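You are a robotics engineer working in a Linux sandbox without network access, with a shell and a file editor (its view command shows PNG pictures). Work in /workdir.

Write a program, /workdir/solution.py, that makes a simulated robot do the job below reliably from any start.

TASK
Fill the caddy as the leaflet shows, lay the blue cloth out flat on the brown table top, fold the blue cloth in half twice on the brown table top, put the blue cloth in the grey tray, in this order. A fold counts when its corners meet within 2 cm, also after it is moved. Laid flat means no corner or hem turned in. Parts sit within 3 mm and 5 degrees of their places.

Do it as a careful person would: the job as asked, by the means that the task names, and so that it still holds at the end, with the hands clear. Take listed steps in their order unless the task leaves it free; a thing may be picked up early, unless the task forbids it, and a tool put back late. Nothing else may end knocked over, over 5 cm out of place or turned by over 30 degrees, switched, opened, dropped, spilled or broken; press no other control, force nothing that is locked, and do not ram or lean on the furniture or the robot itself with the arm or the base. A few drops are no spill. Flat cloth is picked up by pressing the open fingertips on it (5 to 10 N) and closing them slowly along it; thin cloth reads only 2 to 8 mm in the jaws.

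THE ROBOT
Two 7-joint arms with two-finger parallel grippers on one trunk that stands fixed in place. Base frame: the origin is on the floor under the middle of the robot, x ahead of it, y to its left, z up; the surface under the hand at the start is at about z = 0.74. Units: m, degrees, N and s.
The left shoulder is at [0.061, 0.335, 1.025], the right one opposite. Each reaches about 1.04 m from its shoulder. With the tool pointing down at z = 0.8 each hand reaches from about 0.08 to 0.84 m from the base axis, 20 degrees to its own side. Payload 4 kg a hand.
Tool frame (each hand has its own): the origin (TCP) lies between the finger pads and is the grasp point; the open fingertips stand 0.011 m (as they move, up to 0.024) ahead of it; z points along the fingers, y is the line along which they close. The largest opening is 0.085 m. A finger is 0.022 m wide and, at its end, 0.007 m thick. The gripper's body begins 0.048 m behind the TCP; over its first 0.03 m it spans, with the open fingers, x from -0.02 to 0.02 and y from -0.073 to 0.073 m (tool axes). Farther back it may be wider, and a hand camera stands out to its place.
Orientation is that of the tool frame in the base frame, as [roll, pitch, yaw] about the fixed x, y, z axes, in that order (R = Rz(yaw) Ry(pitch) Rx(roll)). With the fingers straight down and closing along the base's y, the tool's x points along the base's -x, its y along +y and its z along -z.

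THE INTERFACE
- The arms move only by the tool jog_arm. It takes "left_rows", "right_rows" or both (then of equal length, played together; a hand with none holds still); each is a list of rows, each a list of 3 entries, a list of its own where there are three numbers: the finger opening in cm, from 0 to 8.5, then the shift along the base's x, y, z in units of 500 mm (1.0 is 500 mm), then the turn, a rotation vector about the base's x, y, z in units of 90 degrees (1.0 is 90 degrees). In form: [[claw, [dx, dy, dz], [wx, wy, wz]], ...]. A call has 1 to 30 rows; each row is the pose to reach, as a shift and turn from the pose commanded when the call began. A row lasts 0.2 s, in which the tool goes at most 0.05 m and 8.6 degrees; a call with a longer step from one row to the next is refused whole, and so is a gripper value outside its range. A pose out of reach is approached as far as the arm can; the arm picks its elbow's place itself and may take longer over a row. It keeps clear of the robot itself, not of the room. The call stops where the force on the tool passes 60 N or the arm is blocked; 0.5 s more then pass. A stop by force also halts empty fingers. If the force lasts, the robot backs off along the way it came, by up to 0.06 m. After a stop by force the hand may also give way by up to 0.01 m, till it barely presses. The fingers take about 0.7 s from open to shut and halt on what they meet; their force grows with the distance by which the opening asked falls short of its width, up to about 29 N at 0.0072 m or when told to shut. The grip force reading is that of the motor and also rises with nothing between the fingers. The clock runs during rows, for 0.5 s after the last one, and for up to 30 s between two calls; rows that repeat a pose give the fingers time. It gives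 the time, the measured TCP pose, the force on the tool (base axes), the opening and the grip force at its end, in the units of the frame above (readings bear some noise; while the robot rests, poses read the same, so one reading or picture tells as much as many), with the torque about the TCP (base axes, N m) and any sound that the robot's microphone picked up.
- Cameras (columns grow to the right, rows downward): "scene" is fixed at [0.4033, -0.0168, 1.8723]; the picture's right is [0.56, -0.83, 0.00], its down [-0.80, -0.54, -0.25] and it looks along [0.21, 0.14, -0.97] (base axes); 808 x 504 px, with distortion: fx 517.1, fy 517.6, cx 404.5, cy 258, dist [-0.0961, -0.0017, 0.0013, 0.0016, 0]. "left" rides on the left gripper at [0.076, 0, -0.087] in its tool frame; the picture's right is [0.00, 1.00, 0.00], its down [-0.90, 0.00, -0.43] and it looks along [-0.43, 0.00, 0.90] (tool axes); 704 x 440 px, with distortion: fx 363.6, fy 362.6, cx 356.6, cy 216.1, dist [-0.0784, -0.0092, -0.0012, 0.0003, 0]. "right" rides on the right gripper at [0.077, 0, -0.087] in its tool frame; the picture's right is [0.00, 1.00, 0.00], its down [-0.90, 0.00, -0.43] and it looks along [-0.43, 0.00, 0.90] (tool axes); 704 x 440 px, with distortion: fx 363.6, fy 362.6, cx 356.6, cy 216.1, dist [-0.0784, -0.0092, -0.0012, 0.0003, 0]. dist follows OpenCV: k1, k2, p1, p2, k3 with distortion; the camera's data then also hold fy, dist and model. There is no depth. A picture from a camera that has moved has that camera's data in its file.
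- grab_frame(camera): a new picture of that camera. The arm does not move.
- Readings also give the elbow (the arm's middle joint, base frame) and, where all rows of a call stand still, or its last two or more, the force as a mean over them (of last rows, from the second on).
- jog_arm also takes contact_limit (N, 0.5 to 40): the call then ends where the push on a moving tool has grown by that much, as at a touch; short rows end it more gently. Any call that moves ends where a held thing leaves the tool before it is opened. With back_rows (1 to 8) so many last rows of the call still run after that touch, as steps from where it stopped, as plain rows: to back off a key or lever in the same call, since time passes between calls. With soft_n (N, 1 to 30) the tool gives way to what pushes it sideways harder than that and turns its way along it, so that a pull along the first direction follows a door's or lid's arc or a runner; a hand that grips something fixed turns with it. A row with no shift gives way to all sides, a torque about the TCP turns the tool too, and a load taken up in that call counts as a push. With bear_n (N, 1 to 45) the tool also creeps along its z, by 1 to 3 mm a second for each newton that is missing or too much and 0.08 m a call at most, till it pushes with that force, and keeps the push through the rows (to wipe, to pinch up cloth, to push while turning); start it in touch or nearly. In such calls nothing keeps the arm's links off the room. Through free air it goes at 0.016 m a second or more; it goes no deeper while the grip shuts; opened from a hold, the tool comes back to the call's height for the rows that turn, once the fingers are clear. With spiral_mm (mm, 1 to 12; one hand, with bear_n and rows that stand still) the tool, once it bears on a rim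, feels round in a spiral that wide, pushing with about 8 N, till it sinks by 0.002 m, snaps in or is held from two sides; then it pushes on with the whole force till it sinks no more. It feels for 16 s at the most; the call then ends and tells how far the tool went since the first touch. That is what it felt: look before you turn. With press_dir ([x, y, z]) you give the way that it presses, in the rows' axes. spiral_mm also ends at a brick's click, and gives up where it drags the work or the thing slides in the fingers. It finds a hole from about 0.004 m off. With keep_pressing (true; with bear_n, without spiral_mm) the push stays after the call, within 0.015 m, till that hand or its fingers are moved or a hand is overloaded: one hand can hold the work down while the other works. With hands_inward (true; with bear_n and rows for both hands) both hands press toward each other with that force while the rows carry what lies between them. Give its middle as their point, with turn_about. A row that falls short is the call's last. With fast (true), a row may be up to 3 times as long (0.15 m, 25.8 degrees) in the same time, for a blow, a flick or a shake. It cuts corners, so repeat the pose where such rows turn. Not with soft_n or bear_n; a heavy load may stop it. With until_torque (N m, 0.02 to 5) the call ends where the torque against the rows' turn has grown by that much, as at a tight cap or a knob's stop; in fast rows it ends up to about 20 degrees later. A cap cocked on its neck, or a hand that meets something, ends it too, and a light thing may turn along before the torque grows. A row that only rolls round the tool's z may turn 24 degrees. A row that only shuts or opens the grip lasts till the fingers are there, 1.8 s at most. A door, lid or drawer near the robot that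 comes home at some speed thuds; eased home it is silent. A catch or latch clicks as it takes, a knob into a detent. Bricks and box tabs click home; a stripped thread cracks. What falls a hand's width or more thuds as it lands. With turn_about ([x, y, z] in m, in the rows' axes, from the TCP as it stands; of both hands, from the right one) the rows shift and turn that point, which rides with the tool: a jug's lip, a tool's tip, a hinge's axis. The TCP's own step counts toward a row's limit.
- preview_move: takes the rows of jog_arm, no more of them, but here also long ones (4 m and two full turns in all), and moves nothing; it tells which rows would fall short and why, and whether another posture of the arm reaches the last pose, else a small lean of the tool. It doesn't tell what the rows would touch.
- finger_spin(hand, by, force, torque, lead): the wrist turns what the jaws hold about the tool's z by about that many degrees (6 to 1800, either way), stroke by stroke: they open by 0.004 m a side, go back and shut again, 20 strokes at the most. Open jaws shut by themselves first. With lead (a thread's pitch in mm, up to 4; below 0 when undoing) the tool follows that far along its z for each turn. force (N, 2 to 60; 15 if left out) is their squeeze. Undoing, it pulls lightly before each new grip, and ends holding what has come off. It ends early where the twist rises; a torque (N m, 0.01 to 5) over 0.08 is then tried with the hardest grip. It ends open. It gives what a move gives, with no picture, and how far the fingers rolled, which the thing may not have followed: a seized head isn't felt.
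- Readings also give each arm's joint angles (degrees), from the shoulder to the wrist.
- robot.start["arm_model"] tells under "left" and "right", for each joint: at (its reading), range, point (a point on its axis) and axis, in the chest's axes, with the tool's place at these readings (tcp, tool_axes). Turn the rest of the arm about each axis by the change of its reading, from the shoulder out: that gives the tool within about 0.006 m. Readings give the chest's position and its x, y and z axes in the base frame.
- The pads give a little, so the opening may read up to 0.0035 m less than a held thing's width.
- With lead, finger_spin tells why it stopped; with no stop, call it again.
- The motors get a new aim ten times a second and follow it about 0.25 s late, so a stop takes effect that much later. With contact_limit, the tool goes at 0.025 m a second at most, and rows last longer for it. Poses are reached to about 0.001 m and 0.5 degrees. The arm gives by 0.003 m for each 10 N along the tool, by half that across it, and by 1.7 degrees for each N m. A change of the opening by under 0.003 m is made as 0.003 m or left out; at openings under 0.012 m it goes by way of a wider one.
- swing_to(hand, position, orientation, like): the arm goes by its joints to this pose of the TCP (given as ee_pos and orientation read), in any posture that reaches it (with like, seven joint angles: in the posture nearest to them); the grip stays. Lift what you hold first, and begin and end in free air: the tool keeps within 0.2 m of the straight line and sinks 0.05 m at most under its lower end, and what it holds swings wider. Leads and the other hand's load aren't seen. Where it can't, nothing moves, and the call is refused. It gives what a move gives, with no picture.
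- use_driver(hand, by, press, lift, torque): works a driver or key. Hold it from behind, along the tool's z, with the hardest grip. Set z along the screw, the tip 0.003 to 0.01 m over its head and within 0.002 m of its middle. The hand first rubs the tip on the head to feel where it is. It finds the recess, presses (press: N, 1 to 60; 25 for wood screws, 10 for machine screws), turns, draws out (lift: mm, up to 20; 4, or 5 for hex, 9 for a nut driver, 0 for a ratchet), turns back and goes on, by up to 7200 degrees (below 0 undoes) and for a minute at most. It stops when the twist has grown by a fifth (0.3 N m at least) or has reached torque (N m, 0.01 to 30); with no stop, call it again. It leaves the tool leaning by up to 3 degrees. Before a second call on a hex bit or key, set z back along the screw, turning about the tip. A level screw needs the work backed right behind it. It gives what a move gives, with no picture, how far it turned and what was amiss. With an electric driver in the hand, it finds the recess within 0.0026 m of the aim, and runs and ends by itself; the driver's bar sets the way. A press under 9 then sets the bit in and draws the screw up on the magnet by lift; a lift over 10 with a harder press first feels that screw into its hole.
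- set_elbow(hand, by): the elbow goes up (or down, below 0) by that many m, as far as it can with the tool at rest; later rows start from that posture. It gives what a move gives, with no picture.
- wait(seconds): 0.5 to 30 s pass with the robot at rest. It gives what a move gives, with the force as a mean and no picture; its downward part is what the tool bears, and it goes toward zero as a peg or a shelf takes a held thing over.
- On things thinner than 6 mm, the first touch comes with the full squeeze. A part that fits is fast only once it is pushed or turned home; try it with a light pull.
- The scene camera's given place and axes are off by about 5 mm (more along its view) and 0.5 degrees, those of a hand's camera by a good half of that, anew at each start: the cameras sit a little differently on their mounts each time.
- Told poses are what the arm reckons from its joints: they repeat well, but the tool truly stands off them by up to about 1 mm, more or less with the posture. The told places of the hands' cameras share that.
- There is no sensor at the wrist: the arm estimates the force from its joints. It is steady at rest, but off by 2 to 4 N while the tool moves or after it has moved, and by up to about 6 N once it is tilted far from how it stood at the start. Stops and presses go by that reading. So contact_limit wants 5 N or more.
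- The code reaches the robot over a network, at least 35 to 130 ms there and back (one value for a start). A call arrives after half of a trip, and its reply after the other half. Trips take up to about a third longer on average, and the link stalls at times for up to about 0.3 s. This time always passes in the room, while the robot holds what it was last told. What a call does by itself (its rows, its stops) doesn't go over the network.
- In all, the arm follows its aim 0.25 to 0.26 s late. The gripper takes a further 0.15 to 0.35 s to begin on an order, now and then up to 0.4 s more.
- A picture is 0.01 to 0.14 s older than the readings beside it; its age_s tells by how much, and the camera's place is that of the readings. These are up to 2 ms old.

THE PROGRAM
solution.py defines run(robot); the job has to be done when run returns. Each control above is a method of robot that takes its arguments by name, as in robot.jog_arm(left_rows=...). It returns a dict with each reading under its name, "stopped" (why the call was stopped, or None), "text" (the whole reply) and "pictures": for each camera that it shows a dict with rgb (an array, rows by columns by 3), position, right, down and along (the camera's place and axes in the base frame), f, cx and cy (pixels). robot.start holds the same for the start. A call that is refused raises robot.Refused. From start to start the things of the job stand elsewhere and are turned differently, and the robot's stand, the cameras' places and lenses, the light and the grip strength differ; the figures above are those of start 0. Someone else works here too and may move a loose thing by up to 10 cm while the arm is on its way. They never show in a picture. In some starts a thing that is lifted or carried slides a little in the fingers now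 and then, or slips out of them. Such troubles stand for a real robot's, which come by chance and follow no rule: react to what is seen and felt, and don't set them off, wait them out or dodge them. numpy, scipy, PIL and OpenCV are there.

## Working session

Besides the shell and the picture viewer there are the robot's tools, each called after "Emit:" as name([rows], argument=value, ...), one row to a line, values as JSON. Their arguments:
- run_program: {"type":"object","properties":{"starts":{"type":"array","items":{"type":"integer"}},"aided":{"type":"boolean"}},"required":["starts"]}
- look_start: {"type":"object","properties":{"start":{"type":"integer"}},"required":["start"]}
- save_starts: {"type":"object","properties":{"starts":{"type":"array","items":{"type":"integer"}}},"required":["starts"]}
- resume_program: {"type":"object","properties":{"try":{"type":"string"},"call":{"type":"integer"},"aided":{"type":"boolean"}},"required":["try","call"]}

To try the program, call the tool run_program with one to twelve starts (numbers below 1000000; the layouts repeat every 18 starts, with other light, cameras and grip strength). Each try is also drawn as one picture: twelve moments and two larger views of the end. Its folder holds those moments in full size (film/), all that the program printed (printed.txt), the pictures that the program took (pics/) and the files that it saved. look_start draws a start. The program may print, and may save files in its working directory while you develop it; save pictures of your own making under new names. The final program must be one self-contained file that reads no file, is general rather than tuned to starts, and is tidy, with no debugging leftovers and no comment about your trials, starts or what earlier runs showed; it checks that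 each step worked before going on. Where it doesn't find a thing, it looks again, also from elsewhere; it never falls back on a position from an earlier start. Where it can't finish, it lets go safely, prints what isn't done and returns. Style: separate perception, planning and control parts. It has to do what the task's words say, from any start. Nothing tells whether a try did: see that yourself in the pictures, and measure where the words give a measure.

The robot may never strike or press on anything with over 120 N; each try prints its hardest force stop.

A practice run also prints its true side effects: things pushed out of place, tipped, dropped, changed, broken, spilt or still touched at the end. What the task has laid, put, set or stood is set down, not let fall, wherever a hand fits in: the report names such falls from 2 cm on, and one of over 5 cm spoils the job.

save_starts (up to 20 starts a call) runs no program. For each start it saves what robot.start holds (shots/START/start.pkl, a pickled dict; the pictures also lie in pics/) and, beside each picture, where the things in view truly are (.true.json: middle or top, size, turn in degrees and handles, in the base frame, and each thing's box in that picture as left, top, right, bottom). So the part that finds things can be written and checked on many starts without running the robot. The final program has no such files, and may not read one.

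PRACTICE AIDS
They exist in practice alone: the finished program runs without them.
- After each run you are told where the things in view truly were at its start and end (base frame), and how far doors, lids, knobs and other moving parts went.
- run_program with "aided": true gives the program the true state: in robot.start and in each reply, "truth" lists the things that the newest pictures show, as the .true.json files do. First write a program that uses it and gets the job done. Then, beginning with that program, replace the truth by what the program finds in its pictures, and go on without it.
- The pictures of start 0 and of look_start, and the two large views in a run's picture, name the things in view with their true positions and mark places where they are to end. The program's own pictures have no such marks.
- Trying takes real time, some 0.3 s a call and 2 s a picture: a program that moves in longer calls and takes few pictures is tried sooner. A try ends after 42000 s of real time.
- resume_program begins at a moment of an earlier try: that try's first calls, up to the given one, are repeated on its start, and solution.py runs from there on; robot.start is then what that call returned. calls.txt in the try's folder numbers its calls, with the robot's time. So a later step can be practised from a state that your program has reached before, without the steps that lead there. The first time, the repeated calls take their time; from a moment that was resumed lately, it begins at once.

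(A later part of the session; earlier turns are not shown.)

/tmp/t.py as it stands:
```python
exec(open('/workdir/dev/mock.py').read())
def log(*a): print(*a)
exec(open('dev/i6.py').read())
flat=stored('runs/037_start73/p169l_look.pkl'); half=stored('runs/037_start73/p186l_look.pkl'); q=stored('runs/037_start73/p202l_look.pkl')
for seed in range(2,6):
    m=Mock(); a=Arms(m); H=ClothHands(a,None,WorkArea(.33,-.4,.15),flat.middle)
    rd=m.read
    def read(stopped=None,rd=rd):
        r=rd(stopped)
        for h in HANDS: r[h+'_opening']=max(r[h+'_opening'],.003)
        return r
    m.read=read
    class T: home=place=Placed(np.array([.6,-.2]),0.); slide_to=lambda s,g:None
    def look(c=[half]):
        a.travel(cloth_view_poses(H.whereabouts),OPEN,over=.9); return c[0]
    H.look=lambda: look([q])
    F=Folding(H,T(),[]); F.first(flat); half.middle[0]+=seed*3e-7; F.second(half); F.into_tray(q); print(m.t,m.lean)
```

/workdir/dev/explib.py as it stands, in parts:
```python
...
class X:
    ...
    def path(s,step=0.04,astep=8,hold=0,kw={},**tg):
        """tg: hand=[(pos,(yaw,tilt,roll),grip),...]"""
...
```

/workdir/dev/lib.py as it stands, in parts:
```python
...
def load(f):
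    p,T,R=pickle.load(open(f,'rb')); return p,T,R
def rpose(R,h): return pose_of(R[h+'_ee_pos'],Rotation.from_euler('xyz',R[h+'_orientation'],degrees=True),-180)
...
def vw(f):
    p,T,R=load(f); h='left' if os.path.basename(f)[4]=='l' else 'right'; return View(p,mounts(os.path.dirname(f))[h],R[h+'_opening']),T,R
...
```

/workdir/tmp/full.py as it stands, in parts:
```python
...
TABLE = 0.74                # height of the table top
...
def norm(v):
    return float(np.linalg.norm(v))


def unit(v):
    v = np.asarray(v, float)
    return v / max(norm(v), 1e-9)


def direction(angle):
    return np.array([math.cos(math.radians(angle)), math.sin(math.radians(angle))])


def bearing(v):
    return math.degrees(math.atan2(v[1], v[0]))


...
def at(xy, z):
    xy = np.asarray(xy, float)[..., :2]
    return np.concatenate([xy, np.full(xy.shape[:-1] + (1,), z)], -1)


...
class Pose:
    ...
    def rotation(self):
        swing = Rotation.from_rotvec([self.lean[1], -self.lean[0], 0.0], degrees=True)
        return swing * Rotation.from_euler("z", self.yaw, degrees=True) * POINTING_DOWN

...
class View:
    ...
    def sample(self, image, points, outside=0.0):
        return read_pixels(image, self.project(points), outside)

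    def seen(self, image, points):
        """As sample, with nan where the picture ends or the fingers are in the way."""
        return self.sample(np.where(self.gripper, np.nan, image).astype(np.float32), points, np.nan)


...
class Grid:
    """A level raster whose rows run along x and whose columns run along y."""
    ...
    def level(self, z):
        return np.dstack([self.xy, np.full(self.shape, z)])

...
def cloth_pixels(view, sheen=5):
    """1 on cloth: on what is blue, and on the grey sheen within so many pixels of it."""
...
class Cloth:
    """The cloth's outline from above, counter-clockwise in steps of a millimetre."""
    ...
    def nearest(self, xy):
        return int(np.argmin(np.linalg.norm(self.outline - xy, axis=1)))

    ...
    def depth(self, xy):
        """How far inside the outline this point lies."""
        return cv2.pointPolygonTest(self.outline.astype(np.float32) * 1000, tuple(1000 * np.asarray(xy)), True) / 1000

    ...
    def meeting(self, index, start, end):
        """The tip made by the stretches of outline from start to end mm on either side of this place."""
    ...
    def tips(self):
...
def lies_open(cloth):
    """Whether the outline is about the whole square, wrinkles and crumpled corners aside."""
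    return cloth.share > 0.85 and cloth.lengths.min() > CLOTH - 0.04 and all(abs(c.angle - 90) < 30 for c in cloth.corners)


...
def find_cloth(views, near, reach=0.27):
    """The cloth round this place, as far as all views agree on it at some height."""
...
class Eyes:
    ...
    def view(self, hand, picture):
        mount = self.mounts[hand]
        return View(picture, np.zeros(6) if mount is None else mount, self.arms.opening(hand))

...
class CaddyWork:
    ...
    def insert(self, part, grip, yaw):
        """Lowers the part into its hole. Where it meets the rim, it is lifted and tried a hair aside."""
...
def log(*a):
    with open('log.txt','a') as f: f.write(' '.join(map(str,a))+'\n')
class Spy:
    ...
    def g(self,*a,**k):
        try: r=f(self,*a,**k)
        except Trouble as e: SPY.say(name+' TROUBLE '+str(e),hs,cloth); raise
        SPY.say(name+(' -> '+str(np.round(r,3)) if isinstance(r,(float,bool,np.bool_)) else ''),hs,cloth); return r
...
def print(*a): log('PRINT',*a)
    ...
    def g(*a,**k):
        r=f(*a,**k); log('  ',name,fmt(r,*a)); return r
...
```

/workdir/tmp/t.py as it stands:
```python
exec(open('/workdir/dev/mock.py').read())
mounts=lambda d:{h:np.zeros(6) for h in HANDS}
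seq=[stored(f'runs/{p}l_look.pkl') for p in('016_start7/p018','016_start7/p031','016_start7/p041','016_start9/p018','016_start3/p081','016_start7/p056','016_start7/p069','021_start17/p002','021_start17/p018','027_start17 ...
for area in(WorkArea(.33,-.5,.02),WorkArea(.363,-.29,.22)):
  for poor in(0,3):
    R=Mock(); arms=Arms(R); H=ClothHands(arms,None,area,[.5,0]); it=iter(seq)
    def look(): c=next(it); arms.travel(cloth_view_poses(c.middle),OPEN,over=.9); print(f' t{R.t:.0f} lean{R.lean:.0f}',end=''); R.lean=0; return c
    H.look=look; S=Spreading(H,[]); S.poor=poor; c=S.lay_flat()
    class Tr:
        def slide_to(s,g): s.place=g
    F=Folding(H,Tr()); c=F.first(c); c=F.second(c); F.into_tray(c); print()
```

```bash
cd /workdir; ls runs/052_start104 | grep pkl | tail -32 | tr '\n' ' '; cat dev/m.py; cat dev/o.py; sed -n 18,34p runs/052_start104/log.txt | cut -c1-230
```

```text
p182l_look.pkl p183r_look.pkl p189l_look.pkl p190r_look.pkl p196l_look.pkl p197r_look.pkl p203l_snap.pkl p204r_snap.pkl p208l_snap.pkl p209r_snap.pkl p214l_swing_over.pkl p216l_swing_over.pkl p218l_swing_over.pkl p220l_swing_over.pkl p224l_look.pkl p225r_look.pkl p229r_look.pkl p232r_look.pkl p241r_look.pkl p244r_look.pkl p246l_look.pkl p247r_look.pkl p252r_snap.pkl p255r_snap.pkl p259l_look.pkl p260r_look.pkl p264r_look.pkl p267r_look.pkl p276r_look.pkl p279r_look.pkl p281l_look.pkl p282r_look.pkl # m.py out cols scale files...
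exec(open('/workdir/dev/lib.py').read()); sys.path.insert(0,'dev'); import vis
ims=[]
for f in sys.argv[4:]:
    im=np.ascontiguousarray(load(f)[0]['rgb'][...,::-1]) if f.endswith('pkl') else cv2.imread(f)
    im=cv2.resize(im,None,fx=float(sys.argv[3]),fy=float(sys.argv[3]),interpolation=cv2.INTER_AREA); cv2.putText(im,'/'.join(f.split('/')[-2:])[9:-4],(2,12),0,.4,(0,255,255),1); ims.append(im)
cv2.imwrite(sys.argv[1],vis.grid(ims,int(sys.argv[2])))
# o.py out cols half res files... : ortho views round the cloth with true corners
exec(open('/workdir/dev/lib.py').read()); sys.path.insert(0,'dev'); import vis
def ortho(f,half,res,c=None):
    v,T,R=vw(f); t=T['blue cloth']; c=np.array(t['centre'][:2]) if c is None else c
    g=Grid(c-half,c+half,res); im=v.sample(v.rgb,g.level(.742))[::-1,::-1,::-1].clip(0,255).astype(np.uint8).copy()
    px=lambda q:(int(round((c[1]+half-q[1])/res))-1,int(round((c[0]+half-q[0])/res))-1)
    for k,q in enumerate(t['own_corners']):
        q=np.array(q); a=px(v.origin+(q-v.origin)*(.742-v.origin[2])/(q[2]-v.origin[2])); cv2.circle(im,a,3,(0,0,255),1); cv2.putText(im,str(k),(a[0]+5,a[1]-5),0,0.45,(0,255,255),1)
    d=f.split('/'); cv2.putText(im,f"{d[-2][:3]}/{d[-2][9:]} {d[-1][1:5]} {t['lies_open']}",(3,14),0,0.45,(255,255,255),1); return im
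if __name__=='__main__':
    cv2.imwrite(sys.argv[1],vis.grid([ortho(f,float(sys.argv[3]),float(sys.argv[4])) for f in sys.argv[5:]],int(sys.argv[2])))
  lay #137  l:c3[10,-14,27]o2.0y-180 r:c2[1,-1,26]o2.9y-180 
LOOK sh 0.91 L[281,276,238,291] d[379,388] g[(2,91),(6,95),(11,75),(4,89)] sw[12,12,3,4] D354,386 S[287,271,202,293] #145 t218 rt1353 [[333,132,1],[355,-154,12],[616,-81,1],[626,121,1]] 0.9
  take #150  l:c0[12,11,35]o2.0y-361 r:c1[4,16,25]o2.0y-167 
  stretch #154 0.205 
  LAY way 180 n 5
  lay #156  l:c0[13,14,28]o2.0y-360 r:c1[10,14,19]o2.0y-180 
LOOK sh 0.94 D387,387 S[283,267,250,295] #165 t250 rt1588 [[344,144,1],[354,-139,11],[621,-126,9],[638,123,1]] 0.93
  take #169  l:c3[7,-11,33]o2.0y-183 r:c2[7,29,30]o2.0y-178 
  stretch #173 0.164 
  LAY way 0 n 6
  lay #175  l:c3[7,-14,27]o2.0y-180 r:c2[4,50,16]o2.0y-180 
LOOK sh 0.98 L[285,284,277,291] d[406,398] g[(3,86),(3,99),(5,91),(4,89)] sw[8,6,7,2] D406,397 S[286,279,278,292] #183 t280 rt1829 [[330,136,1],[332,-150,11],[611,-157,10],[622,121,1]] 0.96
   plan_pull 10
LOOK sh 0.99 L[285,287,285,291] d[413,399] g[(5,84),(1,105),(5,86),(2,93)] sw[7,5,3,2] D414,397 S[284,284,284,294] #190 t293 rt1897 [[326,137,1],[331,-147,12],[615,-159,13],[620,125,1]] 0.97
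   plan_pull 9
LOOK sh 1.01 L[288,291,289,293] d[412,410] g[(4,85),(6,94),(6,85),(2,87)] sw[8,5,3,2] D411,408 S[286,287,289,296] #197 t305 rt1964 [[329,138,1],[327,-148,12],[614,-158,12],[625,131,2]] 1.0
FOLD1
```

```bash
cd /workdir; R=runs/052_start104; python3 dev/m.py tmp/a.png 2 1.0 $R/p196l_look.pkl $R/p197r_look.pkl $R/p204r_snap.pkl $R/p214l_swing_over.pkl
```

```text
(no output)
```

View /workdir/tmp/a.png

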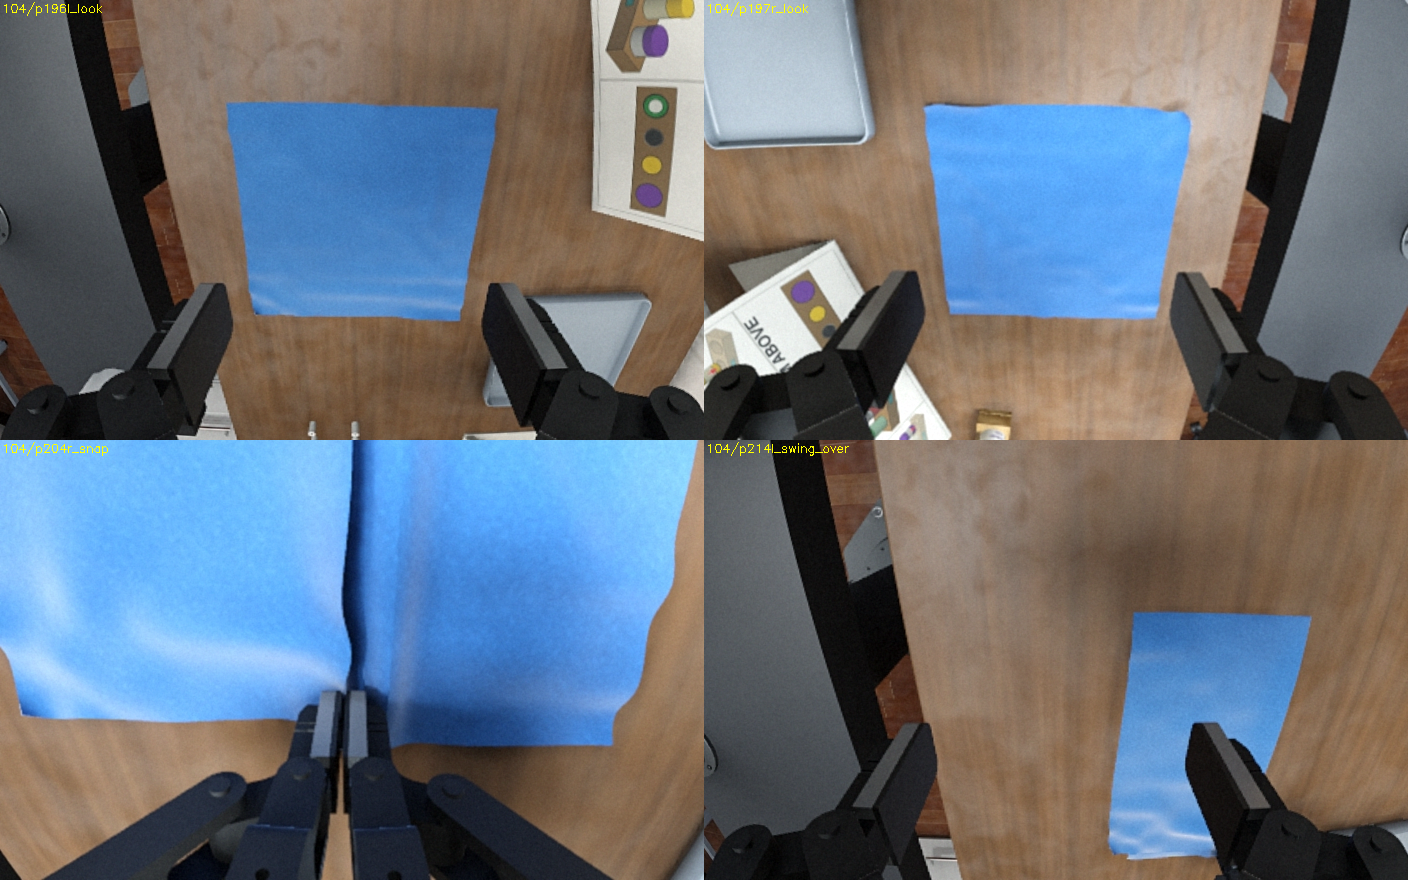

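```bash
cd /workdir; cat dev/lib.py; cat src/10_geom.py; sed -n 1,75p src/20_view.py
```

```text
import glob,pickle,sys,os
for _f in sorted(glob.glob('/workdir/src/[0-5]*.py')): exec(compile(open(_f).read(),_f,'exec'))
def load(f):
    p,T,R=pickle.load(open(f,'rb')); return p,T,R
def rpose(R,h): return pose_of(R[h+'_ee_pos'],Rotation.from_euler('xyz',R[h+'_orientation'],degrees=True),-180)
S12=[1,2,3,4,5,7,8,9,10,13,14,17]
import re,json
def mounts(d):
    M={h:np.zeros(6) for h in HANDS}
    for l in open(d+'/log.txt'):
        m=re.match(r'mount (\w+) \[(.*)\]',l)
        if m: M[m[1]]=np.array(m[2].split(),float)/1000
    if int(os.path.basename(d)[:3])<=17:
        if d not in _MC:
            _MC[d]={}
            for h in HANDS:
                L=[load(f) for f in sorted(glob.glob(d+f'/p*{h[0]}_dev_survey.pkl'))[:3]]; _MC[d][h]=find_mount([l[0] for l in L],rpose(L[-1][2],h),L[-1][2][h+'_opening'])
        return _MC[d]
    return M
_MC={}
def vw(f):
    p,T,R=load(f); h='left' if os.path.basename(f)[4]=='l' else 'right'; return View(p,mounts(os.path.dirname(f))[h],R[h+'_opening']),T,R
D18=[f'runs/016_start{s}' for s in(1,3,7,9,10,14)]+[f'runs/017_start{s}' for s in(18,20,22,23,24,26,29,30,31,33,34,35)]
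def survey(d):
    L=[vw(f) for f in sorted(glob.glob(d+'/p*survey.pkl'))[:6]]; return [l[0] for l in L],L[-1][1]
np.set_printoptions(precision=2,suppress=True,linewidth=170)
# ---------------------------------------------------------------- geometry

UP = np.array([0, 0, 1.0])
POINTING_DOWN = Rotation.from_euler("xyz", [180, 0, 180], degrees=True)


def norm(v):
    return float(np.linalg.norm(v))


def unit(v):
    v = np.asarray(v, float)
    return v / max(norm(v), 1e-9)


def direction(angle):
    return np.array([math.cos(math.radians(angle)), math.sin(math.radians(angle))])


def bearing(v):
    return math.degrees(math.atan2(v[1], v[0]))


def leftward(v):
    return np.array([-v[1], v[0]])


def nearest_angle(angle, to, period=360.0):
    return to + (angle - to + period / 2) % period - period / 2


def at(xy, z):
    xy = np.asarray(xy, float)[..., :2]
    return np.concatenate([xy, np.full(xy.shape[:-1] + (1,), z)], -1)


def ramp(values, low, high):
    """0 at low, 1 at high, and no more or less beyond them."""
    return np.clip((values - low) / (high - low), 0, 1)


@dataclass(frozen=True, eq=False)
class Placed:
    """Something flat and level: its middle and the bearing of its own x."""
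    xy: np.ndarray
    yaw: float

    def point(self, local):
        return self.xy + self.way(local)

    def way(self, local):
        return np.asarray(local, float) @ np.array([direction(self.yaw), direction(self.yaw + 90)])

    def local(self, xy):
        return (np.asarray(xy, float) - self.xy) @ np.array([direction(self.yaw), direction(self.yaw + 90)]).T


@dataclass(frozen=True, eq=False)
class Pose:
    """A tool pose. yaw is the way the hand's camera looks, and is not wrapped;
    lean is the way and the angle by which the fingers swing out from straight down."""
    pos: np.ndarray
    yaw: float
    lean: tuple = (0.0, 0.0)

    @property
    def rotation(self):
        swing = Rotation.from_rotvec([self.lean[1], -self.lean[0], 0.0], degrees=True)
        return swing * Rotation.from_euler("z", self.yaw, degrees=True) * POINTING_DOWN

    @property
    def xy(self):
        return self.pos[:2]

    def at_height(self, z):
        return replace(self, pos=at(self.pos, z))

    def shifted(self, by):
        return replace(self, pos=self.pos + np.pad(np.asarray(by, float), (0, 3 - len(by))))

    def toward(self, other, share):
        lean = np.add(self.lean, share * np.subtract(other.lean, self.lean))
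        return Pose(self.pos + share * (other.pos - self.pos), self.yaw + share * (other.yaw - self.yaw), tuple(lean))

    def turn_to(self, other):
        return math.hypot(other.yaw - self.yaw, norm(np.subtract(other.lean, self.lean)))


def pose_of(pos, rotation, yaw_near):
    along = rotation.apply([0, 0, 1.0])
    lean = unit(along[:2]) * math.degrees(math.acos(min(1.0, -along[2])))
    rest = Pose(pos, 0.0, tuple(lean)).rotation.inv() * rotation
    return Pose(np.array(pos, float), nearest_angle(-rest.as_rotvec(degrees=True)[2], yaw_near), tuple(lean))


# ---------------------------------------------------------------- perception: cameras

class View:
    """A picture and its camera. mount corrects the told place: a shift and a turn in the camera's axes."""

    def __init__(self, picture, mount=(0.0,) * 6, opening=OPEN / 100):
        told = np.array([picture["right"], picture["down"], picture["along"]], float)
        self.origin = np.asarray(picture["position"], float) + np.asarray(mount[:3]) @ told
        self.axes = cv2.Rodrigues(np.asarray(mount[3:], float))[0] @ told
        self.matrix = np.array([[picture["f"], 0, picture["cx"]], [0, picture["fy"], picture["cy"]], [0, 0, 1.0]])
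        self.distortion = np.asarray(picture["dist"], float)
        self.picture, self.opening = picture, opening

    @cached_property
    def rgb(self):
        return np.asarray(self.picture["rgb"], np.float32)

    @cached_property
    def gripper(self):
        """The pixels that the hand's own fingers may cover."""
        wide = np.array([(0.3, 0.11), (0.46, 0.11), (0.72, 0.38), (1.1, 0.4), (1.1, 0.7), (0.41, 0.7), (0.28, 0.32)])
        shut = np.array([(-0.01, 0.04), (0.11, 0.04), (0.24, 0.22), (0.85, 0.45), (0.85, 0.7), (-0.01, 0.7), (-0.01, 0.3)])
        finger = shut + (wide - shut) * self.opening / (OPEN / 100)
        mask = np.zeros(self.rgb.shape[:2], np.uint8)
        for side in (-1, 1):
            cv2.fillPoly(mask, [np.int32(finger * [side, 1] * self.matrix[0, 0] + self.matrix[:2, 2])], 1)
        return mask > 0

    @cached_property
    def tones(self):
        """Lightness, redness and yellowness against the brown of the table, which fills most of a picture."""
        red, green, blue = np.log(cv2.GaussianBlur(self.rgb, (0, 0), 0.8) + 4).transpose(2, 0, 1)
        tones = np.dstack([green, red - green, green - blue])
        brown = (red > green) & (red < green + 0.3) & (green > blue) & ~self.gripper
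        return tones - np.median(tones[brown if brown.any() else ~self.gripper], 0)

    def project(self, points):
        local = (np.asarray(points, float) - self.origin) @ self.axes.T
        depth = np.maximum(local[..., 2], 1e-3)
        x, y = local[..., 0] / depth, local[..., 1] / depth
        r2 = x * x + y * y
        k1, k2, p1, p2, k3 = self.distortion
        radial = 1 + r2 * (k1 + r2 * (k2 + r2 * k3))
        u = (x * radial + 2 * p1 * x * y + p2 * (r2 + 2 * x * x)) * self.matrix[0, 0] + self.matrix[0, 2]
        v = (y * radial + 2 * p2 * x * y + p1 * (r2 + 2 * y * y)) * self.matrix[1, 1] + self.matrix[1, 2]
        return np.where((r2 < 2.2)[..., None], np.stack([u, v], -1), -1000.0)

    def rays(self, pixels):
        pixels = np.asarray(pixels, float)
        flat = cv2.undistortPoints(pixels.reshape(-1, 1, 2), self.matrix, self.distortion).reshape(pixels.shape)
        return np.concatenate([flat, np.ones(flat.shape[:-1] + (1,))], -1) @ self.axes

    def on_level(self, pixels, z):
        rays = self.rays(pixels)
        return self.origin + rays * ((z - self.origin[2]) / rays[..., 2:])

    def shows(self, points, border=3):
        pixels = self.project(points)
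        rows, columns = self.picture["rgb"].shape[:2]
        return np.all((pixels > border) & (pixels < [columns - 1 - border, rows - 1 - border]), -1)

    def sample(self, image, points, outside=0.0):
        return read_pixels(image, self.project(points), outside)

    def seen(self, image, points):
        """As sample, with nan where the picture ends or the fingers are in the way."""
        return self.sample(np.where(self.gripper, np.nan, image).astype(np.float32), points, np.nan)


def read_pixels(image, pixels, outside=0.0):
    """The image at these (column, row) places."""
    places = np.asarray(pixels, np.float32)
    table = places.reshape(-1, places.shape[-2], 2)
    values = cv2.remap(image, table[..., 0], table[..., 1], cv2.INTER_LINEAR, borderValue=(outside,) * 4)
    return values.reshape(places.shape[:-1] + image.shape[2:])
```

```bash
cd /workdir; cat > dev/t44.py <<'E'
exec(open('/workdir/dev/lib.py').read())
def tip_seen(view,image,corner):
    grid=Grid(corner.xy-.035,corner.xy+.035,.0005)
    m=view.seen(image,grid.level(TABLE))
    xy=grid.xy[m>.5]
    out=-xy@corner.inward
    sel=out>out.max()-.002
    return xy[sel].mean(0)
def tip3(views,images,corner):
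    spots=[tip_seen(v,i,corner) for v,i in zip(views,images)]
    slopes=[(s-v.origin[:2])/(v.origin[2]-TABLE) for s,v in zip(spots,views)]
    b=slopes[0]-slopes[1]; h=(spots[0]-spots[1])@b/(b@b)
    return at(np.mean([s-h*k for s,k in zip(spots,slopes)],0),h)
rows=[]
for d in sys.argv[1:]:
    for f in sorted(glob.glob(d+'/p*l_look.pkl')):
        n=int(os.path.basename(f)[1:4]); g=f'{d}/p{n+1:03d}r_look.pkl'
        if not os.path.exists(g): continue
        T=load(f)[1].get('blue cloth')
        if not T or T['lies_open']<.93: continue
        views=[vw(f)[0],vw(g)[0]]; c=find_cloth(views,T['centre'][:2])
        if not c or not lies_open(c): continue
        C=np.array(T['own_corners'])-[0,0,TABLE]; ims=[cloth_pixels(v,SH) for SH in [1] for v in views]
        for k in c.corners:
            j=np.argmin(np.linalg.norm(C[:,:2]-k.xy,axis=1)); p=tip3(views,ims,k)
            rows.append([int(d[:-1].split('start')[0][-4:-1]),int(d.split('start')[1]),n,j,C[j,2]*1e3,p[2]*1e3,k.gap*1e3,(C[j,:2]-k.xy)@k.inward*1e3,(C[j,:2]-p[:2])@k.inward*1e3,norm(C[j,:2]-p[:2])*1e3,bearing(-k.inward)])
R=np.array(rows); np.save('tmp/tips.npy',R); print(len(R))
for lo,hi in((0,2.5),(2.5,5),(5,8),(8,11),(11,14),(14,30)):
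    s=R[(R[:,4]>=lo)&(R[:,4]<hi)]
    if len(s): print(lo,hi,len(s),'h',np.percentile(s[:,5],[5,25,50,75,95]),'gap',np.percentile(s[:,6],[5,50,95]),'err',np.percentile(s[:,9],[50,90]))
E
time python3 dev/t44.py runs/052_start10? runs/049_start9[0-5]
```

```text
272
0 2.5 191 h [-4.35 -0.56  1.25  2.62 10.21] gap [0.38 3.35 7.25] err [3.64 7.13]
2.5 5 33 h [-1.93  0.5   1.83  3.87  5.86] gap [0.69 4.04 6.17] err [2.93 6.26]
5 8 13 h [2.07 4.84 6.36 7.93 8.92] gap [1.12 3.96 8.24] err [4.04 5.24]
8 11 20 h [ 2.91  6.97  9.24 10.84 12.57] gap [1.29 3.32 4.98] err [ 6.12 14.85]
11 14 5 h [ 5.2   6.75  8.76  9.29 10.05] gap [1.14 5.31 5.91] err [2.83 4.8 ]
14 30 10 h [ 3.47  5.52  8.96 10.52 11.7 ] gap [ 5.22  8.22 10.55] err [ 6.1  10.26]
real	0m20.044s
user	0m14.963s
sys	0m5.008s
```

```bash
cd /workdir; grep -h UNCURL runs/04*/log.txt; grep -l UNCURL runs/04*/log.txt; cat dev/mock.py; cat dev/t32.py | head -20; sed -n 1,12p src/24_table.py; grep -n "def posts" -A8 src/80_caddy_job.py; grep -n "def caddy_posts" -A6 src/*.py
```

```text
UNCURL c0 w3.6>2.0 z14 in grip s16 z0 o20.0 after s5 z8
UNCURL c3 w3.6>2.0 z12 in grip s7 z0 o19.1 after s-3 z2
runs/042_start87/log.txt
exec(open('/workdir/dev/lib.py').read())
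for _f in sorted(glob.glob('/workdir/src/[6-9]*.py')): exec(compile(open(_f).read(),_f,'exec'))
MOST=globals().get('MOST',8)
class Mock:
    class Refused(Exception): pass
    def __init__(s):
        s.P={h:RESTING[h] for h in HANDS}; s.o={h:.085 for h in HANDS}; s.t=0; s.start=s.read(); s.lean=0
    def read(s,stopped=None):
        r={'stopped':stopped,'t':s.t}
        for h,p in s.P.items():
            j=(p.yaw-free_yaw(h,p.pos))*(1 if h=='right' else -1)
            r.update({h+'_ee_pos':p.pos.copy(),h+'_orientation':p.rotation.as_euler('xyz',degrees=True),h+'_joint angles':[0]*6+[j],h+'_opening':s.o[h],h+'_force':[0,0,0]})
        return r
    def jog_arm(s,left_rows=None,right_rows=None,fast=False,contact_limit=None,**k):
        R={h:r for h,r in(('left',left_rows),('right',right_rows)) if r}; base=dict(s.P); n=len(list(R.values())[0]); assert n<=30 and all(len(r)==n for r in R.values())
        for i in range(n):
            for h,r in R.items():
                c,d,w=r[i]; assert 0<=c<=8.5; b=base[h]; q=pose_of(b.pos+np.array(d)*.5,Rotation.from_rotvec(np.array(w)*90,degrees=True)*b.rotation,s.P[h].yaw); f=3 if fast else 1
                assert norm(q.pos-s.P[h].pos)<=.05*f and (q.rotation*s.P[h].rotation.inv()).magnitude()<=math.radians(8.6*f),(h,i,q,s.P[h])
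                s.P[h]=q; s.o[h]=max(c/100,.002); s.lean=max(s.lean,norm(q.lean))
                if abs(q.yaw-free_yaw(h,q.pos))>153: print('   yaw limit',h,q.pos,q.yaw)
            s.t+=.2
            if gap_between_hands(*s.P.values())<0.004: print('   hands near',s.P)
            if contact_limit==5 and norm(s.P['left'].xy-s.P['right'].xy)>getattr(s,'taut',.27): s.t+=.5; return s.read('force')
        s.t+=.5; return s.read()
def stored(a):
    b=a.replace('l_','r_'); n=int(a.split('/p')[-1][:3]); b=b.replace(f'/p{n:03d}',f'/p{n+1:03d}'); (va,T,_),(vb,T,_)=vw(a),vw(b); return find_cloth([va,vb],T['blue cloth']['centre'][:2])
exec(open('/workdir/dev/lib.py').read())
for d in sorted(sum([glob.glob(f'runs/{a}_start*') for a in sys.argv[1:]],[])):
    L=open(d+'/log.txt').read().split('\n'); out=[]
    for i,l in enumerate(L):
        if l.startswith('LOOK'):
            C=np.array(json.loads(re.search(r'\[\[.*\]\]',l)[0])); sh=float(l.split()[2])
            if L[i-1].startswith('   plan_pull') and L[i+1].startswith('   plan_pull'): continue
            out.append(f"{sh*100:.0f}:"+''.join('.' if z<5 else ('-' if z<10 else '^') for z in C[:,2]))
        if l.startswith('  take'):
            if 'l:[' in l and 'r:[' in l and sh>.9: break
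            out.append('('+''.join(m[0]+('' if not m[1] else ('h' if abs(int(m[1].split(',')[1]))>9 else 'p')) for m in re.findall(r':c(\d)(?:\[([-\d,]+)\])?',l))+')')
    print(d[-2:],' '.join(out))
# ---------------------------------------------------------------- perception: the table and the tray

TABLE_GRID = Grid([0.2, -0.66], [1.0, 0.78], 0.003)
TRAY = 0.215                # the tray's side
TRAY_FLOOR, TRAY_RIM = TABLE + 0.004, TABLE + 0.024


def bare_pixels(view):
    """Where the picture shows the brown top, whose sheen changes slowly from place to place."""
    def brownish(tones, limits):
        return np.all(np.abs(tones - [-0.05, 0, 0]) < limits, 2)

44:    def posts(self, but=None):
45-        standing = [(p, s) for p, s in [*self.loose.items(), *self.in_caddy()] if p != but and s and s.upright]
46-        return [post for part, stance in standing for post in part_posts(part, stance.foot)]
47-
48-    def put(self, part):
49-        if self.loose[part] is None:
50-            self.loose[part] = self.eyes.search(part.name, lambda seen: find_part(seen, part, TABLE_GRID), [self.HAND])
51-        if not self.loose[part].upright:
52-            self.stand_up(part)
src/42_plan_caddy.py:10:def caddy_posts(caddy):
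src/42_plan_caddy.py-11-    return [[*caddy.point([x, y]), 0.016, CADDY_TOP] for x in np.linspace(-0.09, 0.09, 9) for y in (-0.015, 0.015)]
src/42_plan_caddy.py-12-
src/42_plan_caddy.py-13-
src/42_plan_caddy.py-14-def wide_jaws(part):
src/42_plan_caddy.py-15-    return 200 * part.radius + 1.6
src/42_plan_caddy.py-16-
```

```bash
cd /workdir; cat > dev/t45.py <<'E'
exec(open('/workdir/dev/lib.py').read())
def tip_seen(view,near,inward):
    grid=Grid(near-.04,near+.04,.0005)
    xy=grid.xy[view.seen(cloth_pixels(view,1),grid.level(TABLE))>.5]
    if not len(xy): return near*np.nan
    out=-xy@inward
    return xy[out>out.max()-.0015].mean(0)
for d in sys.argv[1:]:
    for l in open(d+'/log.txt'):
        m=re.match(r'  take #(\d+)  l:(\[[-\d,]+\])o([\d.]+) r:(\[[-\d,]+\])o([\d.]+)',l)
        if not m: continue
        a,b=json.loads(m[2]),json.loads(m[4])
        if not (all(95<abs(x)<160 for x in a+b) and sum(np.sign(a))==0): continue
        s=f'{d[5:8]}/{d.split("start")[1]} #{m[1]}'
        for k,h in ((1,'left'),(2,'right')):
            f=glob.glob(f'{d}/p{int(m[1])+k:03d}{h[0]}_*.pkl')
            if not f: continue
            v,T,R=vw(f[0]); P=rpose(R,h); e=P.rotation.apply([0,1,0])[:2]; fw=direction(P.yaw); C=np.array(T['blue cloth']['own_corners'])
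            near=C[np.argsort(np.linalg.norm(C[:,:2]-P.xy,axis=1))[:2]]; out=unit((near[:,:2].mean(0)-C[:,:2].mean(0)))
            tips=[tip_seen(v,P.xy+sg*.132*e+.013*out,-unit(sg*e+out)) for sg in(1,-1)]
            s+=f" | {h[0]} o{R[h+'_opening']*1e3:.1f} true {((near[:,:2]-P.xy)@e).sum()*1e3:+3.0f} seen {sum((t-P.xy)@e for t in tips)*1e3:+3.0f} ({(tips[0]-tips[1])@e*1e3:.0f}) z{(near[:,2]*1e3-740).round().astype(int).tolist()}"
        print(s)
E
python3 dev/t45.py runs/052_start10? runs/049_start* runs/040_start*
```

```text
052/102 #201 | l o2.1 true  +2 seen  -1 (272) z[1, 1] | r o2.1 true  +4 seen  +9 (252) z[1, 1]
052/103 #343 | l o1.9 true  -8 seen  +2 (269) z[16, 4] | r o1.9 true  -1 seen +34 (241) z[8, 1]
052/104 #202 | l o2.0 true  +2 seen  +3 (262) z[1, 1] | r o2.0 true -23 seen -28 (265) z[10, 12]
052/105 #200 | l o2.0 true  -0 seen  -2 (262) z[2, 1] | r o2.0 true  -2 seen -10 (257) z[1, 1]
052/106 #163 | l o2.0 true  +0 seen  -6 (262) z[4, 1] | r o2.0 true  -1 seen  +8 (268) z[9, 1]
052/107 #147 | l o2.0 true  -1 seen  +1 (270) z[6, 3] | r o2.0 true  -1 seen  -3 (264) z[2, 1]
049/100 #236 | l o2.0 true  -0 seen  +2 (261) z[1, 2] | r o2.0 true  -7 seen +10 (269) z[17, 2]
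049/100 #258 | l o2.8 true -241 seen  +0 (241) z[19, 1] | r o3.1 true  -5 seen  -9 (253) z[19, 1]
049/101 #301 | l o2.0 true  +1 seen  -1 (265) z[4, 2] | r o2.0 true  +2 seen  -5 (269) z[1, 1]
049/101 #323 | l o3.7 true -244 seen -44 (238) z[4, 1] | r o3.1 true  -2 seen  +6 (267) z[4, 1]
049/90 #146 | l o2.4 true  +1 seen  +2 (258) z[1, 1] | r o2.0 true  -2 seen  -3 (256) z[1, 2]
049/90 #168 | l o3.5 true -260 seen -13 (256) z[1, 1] | r o4.4 true +259 seen +30 (243) z[1, 1]
049/91 #168 | l o2.6 true  +1 seen  +3 (259) z[1, 2] | r o1.9 true  -2 seen  +5 (264) z[5, 1]
049/91 #190 | l o3.8 true +253 seen +40 (210) z[3, 1] | r o11.2 true  +8 seen +11 (259) z[3, 6]
049/91 #208 | l o3.2 true +248 seen +42 (211) z[3, 2] | r o10.9 true +12 seen +22 (243) z[3, 6]
049/91 #415 | l o2.6 true  -2 seen  -1 (257) z[1, 1] | r o1.9 true  -1 seen  -4 (252) z[1, 1]
049/91 #437 | l o2.9 true +27 seen  +4 (255) z[3, 1] | r o3.5 true +236 seen +31 (232) z[3, 1]
049/92 #168 | l o2.4 true  -1 seen  -7 (262) z[2, 8] | r o2.0 true  -0 seen  -2 (258) z[1, 1]
049/92 #190 | l o2.8 true -15 seen -60 (227) z[3, 1] | r o9.6 true +15 seen +34 (255) z[3, 1]
049/92 #208 | l o2.4 true -16 seen -19 (241) z[4, 1] | r o8.0 true +15 seen +27 (245) z[4, 1]
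049/92 #351 | l o2.0 true  -2 seen  -0 (258) z[2, 1] | r o2.0 true  +2 seen  -4 (262) z[3, 1]
049/92 #373 | l o3.2 true +262 seen +31 (246) z[4, 1] | r o2.8 true  +4 seen  +4 (261) z[4, 3]
049/93 #150 | l o2.0 true  -4 seen  -3 (257) z[1, 1] | r o2.4 true  +1 seen  +4 (267) z[3, 2]
049/93 #172 | l o4.0 true  -4 seen  -6 (270) z[2, 1] | r o3.5 true  +1 seen  +2 (267) z[2, 1]
049/95 #170 | l o2.1 true  +1 seen  -1 (262) z[4, 1] | r o2.1 true  -0 seen  -7 (264) z[1, 2]
049/95 #192 | l o3.7 true +249 seen +32 (250) z[4, 1] | r o10.8 true  +9 seen +15 (260) z[4, 1]
049/95 #210 | l o2.8 true  -9 seen  +1 (251) z[4, 1] | r o10.8 true  +6 seen +10 (252) z[4, 1]
049/95 #318 | l o2.1 true  -1 seen  +2 (267) z[3, 2] | r o2.1 true  -0 seen  -5 (265) z[1, 2]
049/95 #340 | l o2.8 true -13 seen -50 (227) z[4, 1] | r o3.7 true +12 seen +27 (240) z[4, 1]
049/96 #196 | l o1.9 true  +6 seen +11 (259) z[2, 3] | r o1.9 true  -5 seen  -7 (255) z[1, 2]
049/96 #218 | l o3.5 true -14 seen  -5 (264) z[5, 3] | r o4.8 true +10 seen +15 (256) z[5, 3]
049/96 #555 | l o1.9 true  -2 seen  -5 (255) z[1, 1] | r o1.9 true -10 seen  +3 (261) z[14, 1]
049/96 #577 | l o2.9 true +12 seen  -8 (242) z[15, 2] | r o2.9 true -11 seen  +2 (262) z[15, 2]
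049/97 #242 | l o1.9 true  -1 seen  -2 (262) z[1, 4] | r o1.9 true  -1 seen  +8 (264) z[16, 5]
049/97 #264 | l o2.9 true +249 seen +11 (233) z[4, 1] | r o10.2 true -246 seen  -7 (251) z[4, 1]
049/97 #282 | l o11.5 true -16 seen -25 (252) z[4, 18] | r o9.6 true  +5 seen  +8 (242) z[5, 18]
049/97 #481 | l o1.9 true  +7 seen  +3 (260) z[1, 1] | r o1.9 true  -1 seen  +3 (270) z[8, 3]
049/97 #503 | l o3.2 true +272 seen +23 (262) z[11, 1] | r o1.9 true +259 seen +36 (243) z[1, 9]
049/97 #521 | l o2.9 true +238 seen +23 (235) z[11, 1] | r o2.9 true  -0 seen  +9 (239) z[1, 1]
049/98 #179 | l o2.0 true  +6 seen  -3 (265) z[11, 1] | r o2.0 true  -2 seen  +3 (258) z[1, 1]
049/98 #201 | l o3.1 true  -6 seen -35 (254) z[3, 1] | r o2.0 true  +2 seen +10 (265) z[3, 1]
049/98 #219 | l o2.7 true +243 seen +25 (226) z[2, 1] | r o8.6 true +12 seen +35 (237) z[2, 1]
049/98 #358 | l o2.0 true  -7 seen  +4 (264) z[1, 1] | r o2.0 true  +1 seen  -5 (273) z[1, 4]
049/98 #380 | l o3.1 true +267 seen +28 (236) z[2, 1] | r o2.0 true  +3 seen  +7 (275) z[2, 8]
049/98 #398 | l o2.7 true +231 seen +33 (207) z[2, 1] | r o2.7 true  -2 seen  -1 (239) z[6, 2]
049/99 #185 | l o1.9 true  -3 seen  +7 (271) z[10, 1] | r o1.9 true  +2 seen +19 (242) z[1, 1]
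049/99 #207 | l o3.0 true +265 seen +24 (233) z[11, 1] | r o1.9 true  -2 seen  -2 (261) z[1, 11]
049/99 #225 | l o2.2 true +222 seen +22 (228) z[1, 10] | r o3.0 true -223 seen -25 (221) z[1, 10]
049/99 #429 | l o1.9 true  +2 seen  -0 (267) z[2, 2] | r o1.9 true  +2 seen  +7 (253) z[1, 1]
049/99 #451 | l o3.7 true -21 seen -17 (268) z[1, 5] | r o3.7 true +16 seen +23 (246) z[5, 1]
040/78 #242 | l o2.0 true  +4 seen  +6 (263) z[1, 5] | r o2.0 true  -5 seen +12 (259) z[5, 1]
040/79 #197 | l o2.0 true  +7 seen  +0 (263) z[11, 2] | r o2.4 true  -0 seen  -5 (268) z[1, 3]
040/80 #147 | l o2.0 true  +4 seen  -0 (262) z[7, 1] | r o2.0 true  +1 seen  -1 (256) z[2, 1]
040/80 #163 | l o2.7 true  +7 seen  -5 (249) z[1, 5] | r o3.2 true +230 seen +26 (220) z[1, 1]
040/81 #266 | l o1.9 true  +7 seen  +4 (256) z[1, 3] | r o1.9 true  -0 seen +23 (243) z[1, 2]
040/82 #215 | l o2.0 true  +7 seen  -9 (270) z[16, 1] | r o2.0 true  +4 seen  +2 (260) z[1, 1]
040/82 #231 | l o2.9 true -12 seen +15 (252) z[5, 1] | r o2.9 true -230 seen -25 (237) z[5, 4]
040/83 #329 | l o2.0 true  +1 seen  +6 (266) z[1, 4] | r o2.0 true  +5 seen  +1 (259) z[1, 1]
040/84 #229 | l o2.0 true  -4 seen  -5 (264) z[1, 10] | r o2.0 true  -1 seen  +2 (264) z[1, 2]
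040/84 #245 | l o2.7 true  -2 seen  -4 (241) z[3, 2] | r o2.5 true  +1 seen  -7 (244) z[3, 2]
040/85 #383 | l o2.0 true  +1 seen  -1 (270) z[3, 3] | r o2.0 true +13 seen  +5 (254) z[7, 2]
040/86 #285 | l o2.0 true  +2 seen  +5 (259) z[1, 1] | r o2.0 true  -1 seen  -8 (258) z[1, 2]
040/87 #169 | l o2.1 true  +3 seen +14 (264) z[1, 12] | r o2.1 true  -8 seen +13 (258) z[14, 1]
040/88 #205 | l o2.1 true  -0 seen  -2 (265) z[4, 1] | r o2.1 true  -4 seen -10 (256) z[1, 3]
040/88 #221 | l o2.7 true  -2 seen  +0 (240) z[2, 3] | r o2.7 true  +1 seen  -3 (232) z[3, 2]
040/89 #174 | l o2.0 true  +1 seen  -5 (260) z[2, 1] | r o2.3 true  +2 seen  +7 (263) z[2, 4]
040/89 #190 | l o2.6 true  +1 seen  -9 (249) z[2, 1] | r o3.3 true  +2 seen  +3 (247) z[2, 1]
```

```bash
cd /workdir; for v in "5 .002" "5 .005" "1 .005"; do set -- $v; sed "s/for SH in \[1\]/for SH in [$1]/; s/out.max()-.002/out.max()-$2/" dev/t44.py > tmp/t.py; echo $v; python3 tmp/t.py runs/052_start10? runs/049_start9[0-5]; done; python3 -c "
import numpy as np
np.set_printoptions(precision=1,suppress=True,linewidth=170)
R=np.load('tmp/tips.npy'); print(R[(R[:,4]<3)&(abs(R[:,5]-1)>5)][:,[0,1,2,3,4,5,10]])"
```

```text
5 .002
272
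0 2.5 191 h [-2.91  0.22  1.79  3.07  9.23] gap [0.38 3.35 7.25] err [2.59 7.08]
2.5 5 33 h [-1.92  0.85  2.59  4.09  5.64] gap [0.69 4.04 6.17] err [2.14 5.09]
5 8 13 h [2.94 5.24 5.81 7.94 8.69] gap [1.12 3.96 8.24] err [3.35 4.7 ]
8 11 20 h [ 4.7   7.23  8.79 11.47 12.5 ] gap [1.29 3.32 4.98] err [ 5.16 15.09]
11 14 5 h [5.41 6.21 8.04 8.89 9.48] gap [1.14 5.31 5.91] err [2.28 4.09]
14 30 10 h [ 3.18  5.07  8.11  9.59 11.5 ] gap [ 5.22  8.22 10.55] err [ 6.31 11.18]
5 .005
272
0 2.5 191 h [-3.1   0.29  1.81  3.    9.31] gap [0.38 3.35 7.25] err [4.27 8.57]
2.5 5 33 h [-1.76  1.02  2.65  3.84  5.45] gap [0.69 4.04 6.17] err [3.82 6.88]
5 8 13 h [2.72 5.13 6.3  8.   8.41] gap [1.12 3.96 8.24] err [4.9 6.5]
8 11 20 h [ 4.32  6.92  8.7  11.29 12.36] gap [1.29 3.32 4.98] err [ 6.71 13.42]
11 14 5 h [5.73 5.78 8.18 8.27 9.14] gap [1.14 5.31 5.91] err [3.12 5.48]
14 30 10 h [ 2.84  4.61  9.22  9.8  11.18] gap [ 5.22  8.22 10.55] err [4.7  9.77]
1 .005
272
0 2.5 191 h [-3.84 -0.64  1.26  2.77  9.69] gap [0.38 3.35 7.25] err [5.27 9.04]
2.5 5 33 h [-2.12  0.55  1.48  3.27  5.29] gap [0.69 4.04 6.17] err [4.94 7.54]
5 8 13 h [1.69 4.47 6.11 7.83 8.49] gap [1.12 3.96 8.24] err [6.03 6.98]
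8 11 20 h [ 2.86  6.62  8.87 10.35 12.08] gap [1.29 3.32 4.98] err [ 7.67 13.31]
11 14 5 h [5.68 6.25 8.52 8.82 9.7 ] gap [1.14 5.31 5.91] err [3.84 6.07]
14 30 10 h [ 2.79  4.81  9.83 10.68 11.59] gap [ 5.22  8.22 10.55] err [4.27 9.06]
[[  52.   102.   181.     2.     1.    15.6 -138.5]
 [  52.   102.   181.     0.     1.    10.1   38.4]
 [  52.   102.   188.     2.     1.     8.  -140.5]
 [  52.   102.   188.     0.     1.     9.6   37. ]
 [  52.   102.   195.     2.     1.     9.8 -140.5]
 [  52.   102.   195.     0.     1.    10.5   37.5]
 [  52.   105.   146.     3.     1.     8.6   30.9]
 [  52.   105.   160.     3.     1.    18.3   24.3]
 [  49.    90.   126.     3.     1.    12.4  141.4]
 [  49.    90.   133.     3.     1.     6.2  140.7]
 [  49.    90.   140.     1.     1.     8.7  -38.5]
 [  49.    92.   148.     1.     1.    -4.4 -139. ]
 [  49.    92.   155.     1.     1.    -4.1 -139.6]
 [  49.    92.   155.     0.     1.    -6.7  -51.4]
 [  49.    92.   162.     0.     1.    -5.8  -52.5]
 [  49.    92.   329.     3.     1.    -4.   -39.6]
 [  49.    92.   345.     3.     1.    -4.2  -46.1]
 [  49.    93.   128.     0.     1.    -5.6  134.2]
 [  49.    93.   128.     3.     1.    -4.7   48.9]
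 [  49.    93.   144.     3.     1.    -4.7   48.1]
 [  49.    93.   144.     0.     1.    -6.2  135.9]
 [  49.    95.   148.     0.     1.     6.9  -45.2]
 [  49.    95.   244.     1.     1.    10.2   29.5]
 [  49.    95.   253.     1.     1.    10.1   31.6]
 [  49.    95.   260.     1.     1.    13.1   34.3]
 [  49.    95.   269.     1.     1.    11.8   34.6]]
```

```bash
cd /workdir; cat > tmp/t.py <<'E'
exec(open('/workdir/dev/lib.py').read()); sys.path.insert(0,'dev'); import vis
ims=[]
for d,n,j in (('runs/052_start102',181,2),('runs/052_start102',181,0),('runs/052_start105',160,3),('runs/049_start95',260,1),('runs/052_start103',337,1),('runs/052_start104',196,2)):
    for f in (f'{d}/p{n:03d}l_look.pkl',f'{d}/p{n+1:03d}r_look.pkl'):
        v,T,R=vw(f); c=np.array(T['blue cloth']['own_corners'][j][:2]); g=Grid(c-.04,c+.04,.0004)
        im=v.sample(v.rgb,g.level(TABLE))[::-1,::-1,::-1].clip(0,255).astype(np.uint8).copy()
        m=(v.seen(cloth_pixels(v),g.level(TABLE))>.5)[::-1,::-1].astype(np.uint8)
        cv2.drawContours(im,cv2.findContours(m,cv2.RETR_LIST,cv2.CHAIN_APPROX_NONE)[0],-1,(0,0,255),1); cv2.circle(im,(100,100),2,(0,255,255),-1); ims.append(im)
cv2.imwrite('tmp/a.png',vis.grid(ims,6))
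E
python3 tmp/t.py
```

```text
(no output)
```

View /workdir/tmp/a.png

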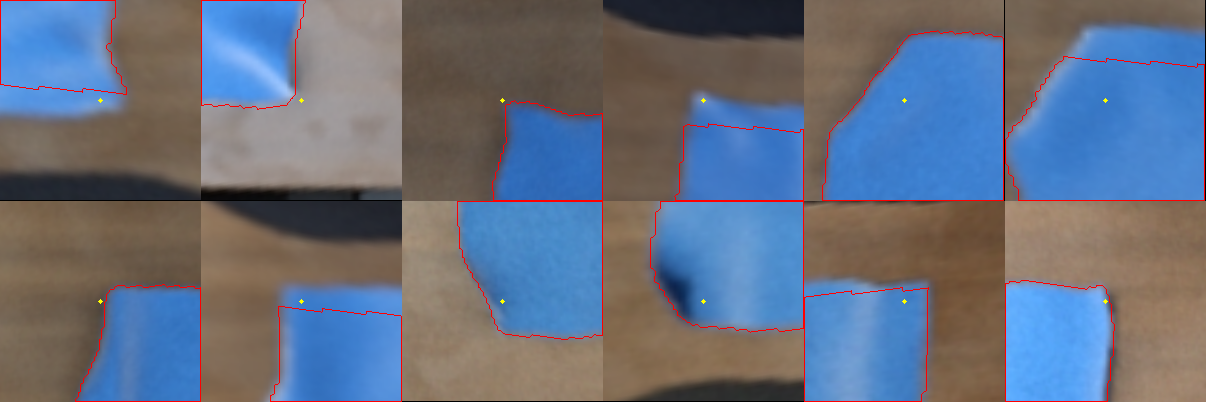

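```bash
cd /workdir; cat > dev/t46.py <<'E'
exec(open('/workdir/dev/lib.py').read())
D=[]
for d in sys.argv[1:]:
    for f in sorted(glob.glob(d+'/p*l_look.pkl')):
        n=int(os.path.basename(f)[1:4]); g=f'{d}/p{n+1:03d}r_look.pkl'
        if not os.path.exists(g): continue
        T=load(f)[1].get('blue cloth')
        if not T or T['lies_open']<.9: continue
        c=find_cloth([vw(f)[0],vw(g)[0]],T['centre'][:2])
        if c and lies_open(c): D.append((d,n,c.outline,np.array(T['own_corners'])-[0,0,TABLE],T['lies_open']))
pickle.dump(D,open('tmp/opens.pkl','wb')); print(len(D))
E
python3 dev/t46.py runs/052_start10? runs/049_start* runs/040_start*; cat > tmp/t.py <<'E'
exec(open('/workdir/dev/lib.py').read())
D=pickle.load(open('tmp/opens.pkl','rb'))
for a,b in((14,60),(30,80),(35,100),(35,130)):
    R=[]
    for d,n,o,C,op in D:
        c=Cloth(o,True)
        for k in c.corners:
            j=np.argmin(np.linalg.norm(C[:,:2]-k.xy,axis=1)); t=c.meeting(c.nearest(k.xy),a,b)
            R.append([C[j,2]*1e3,t.gap*1e3,c.depth(C[j,:2])*1e3,t.angle])
    R=np.array(R); print(a,b)
    for nm,s in [('flat',(R[:,0]<4)&(R[:,2]<4)),('4-8',(R[:,0]>=4)&(R[:,0]<8)&(R[:,2]<4)),('8-13',(R[:,0]>=8)&(R[:,0]<13)&(R[:,2]<4)),('13+',(R[:,0]>=13)&(R[:,2]<4)),('in low',(R[:,2]>=4)&(R[:,0]<6)),('in high',(R[:,2]>=4)&(R[:,0]>=6))]:
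        print('  ',nm,s.sum(),np.percentile(R[s,1],[5,25,50,75,95]),np.percentile(R[s,3],[5,95]))
E
python3 tmp/t.py
```

```text
204
14 60
   flat 565 [0.82 2.25 3.44 4.88 8.22] [80.59 98.75]
   4-8 102 [0.81 1.92 2.99 4.19 5.96] [79.63 97.54]
   8-13 51 [0.77 2.49 3.96 5.27 9.58] [ 75.48 101.57]
   13+ 13 [2.57 4.26 5.84 6.36 8.4 ] [ 75.21 106.47]
   in low 37 [ 1.4   6.94 10.11 11.94 13.89] [ 86.75 119.55]
   in high 48 [ 2.39  6.9  10.   11.76 13.55] [ 85.39 114.06]
30 80
   flat 565 [0.64 2.44 3.86 5.85 9.97] [80.33 95.05]
   4-8 102 [-0.38  1.21  2.87  4.37  7.67] [78.82 96.02]
   8-13 51 [-2.08  3.01  4.56  6.21  8.85] [78.19 96.12]
   13+ 13 [ 1.86  9.36 11.26 12.71 16.62] [76.53 91.06]
   in low 37 [ 1.37 11.86 14.33 18.9  23.13] [ 83.05 109.08]
   in high 48 [10.03 11.94 13.9  16.83 19.49] [76.25 99.15]
35 100
   flat 565 [ 0.22  2.05  3.46  5.41 11.07] [82.69 93.8 ]
   4-8 102 [-1.3   0.79  2.26  3.56  6.37] [82.78 95.75]
   8-13 51 [-0.7   3.    4.49  6.09  9.8 ] [81.2  95.99]
   13+ 13 [ 3.06  7.11  9.68 12.33 15.88] [80.93 92.2 ]
   in low 37 [ 7.46 12.02 14.91 22.72 25.86] [ 83.71 101.41]
   in high 48 [ 9.95 12.3  14.47 17.01 21.88] [81.56 93.67]
35 130
   flat 565 [ 0.07  2.01  3.54  5.37 10.05] [83.76 92.89]
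   4-8 102 [-1.15  0.63  2.56  3.83  7.16] [83.54 94.66]
   8-13 51 [-0.24  2.91  4.72  6.18 12.18] [82.02 93.83]
   13+ 13 [ 2.48  4.89 10.35 12.64 14.81] [83.76 96.73]
   in low 37 [ 6.25 13.53 16.35 23.57 28.12] [83.19 96.97]
   in high 48 [10.82 13.35 14.46 17.03 21.66] [83.16 92.43]
```

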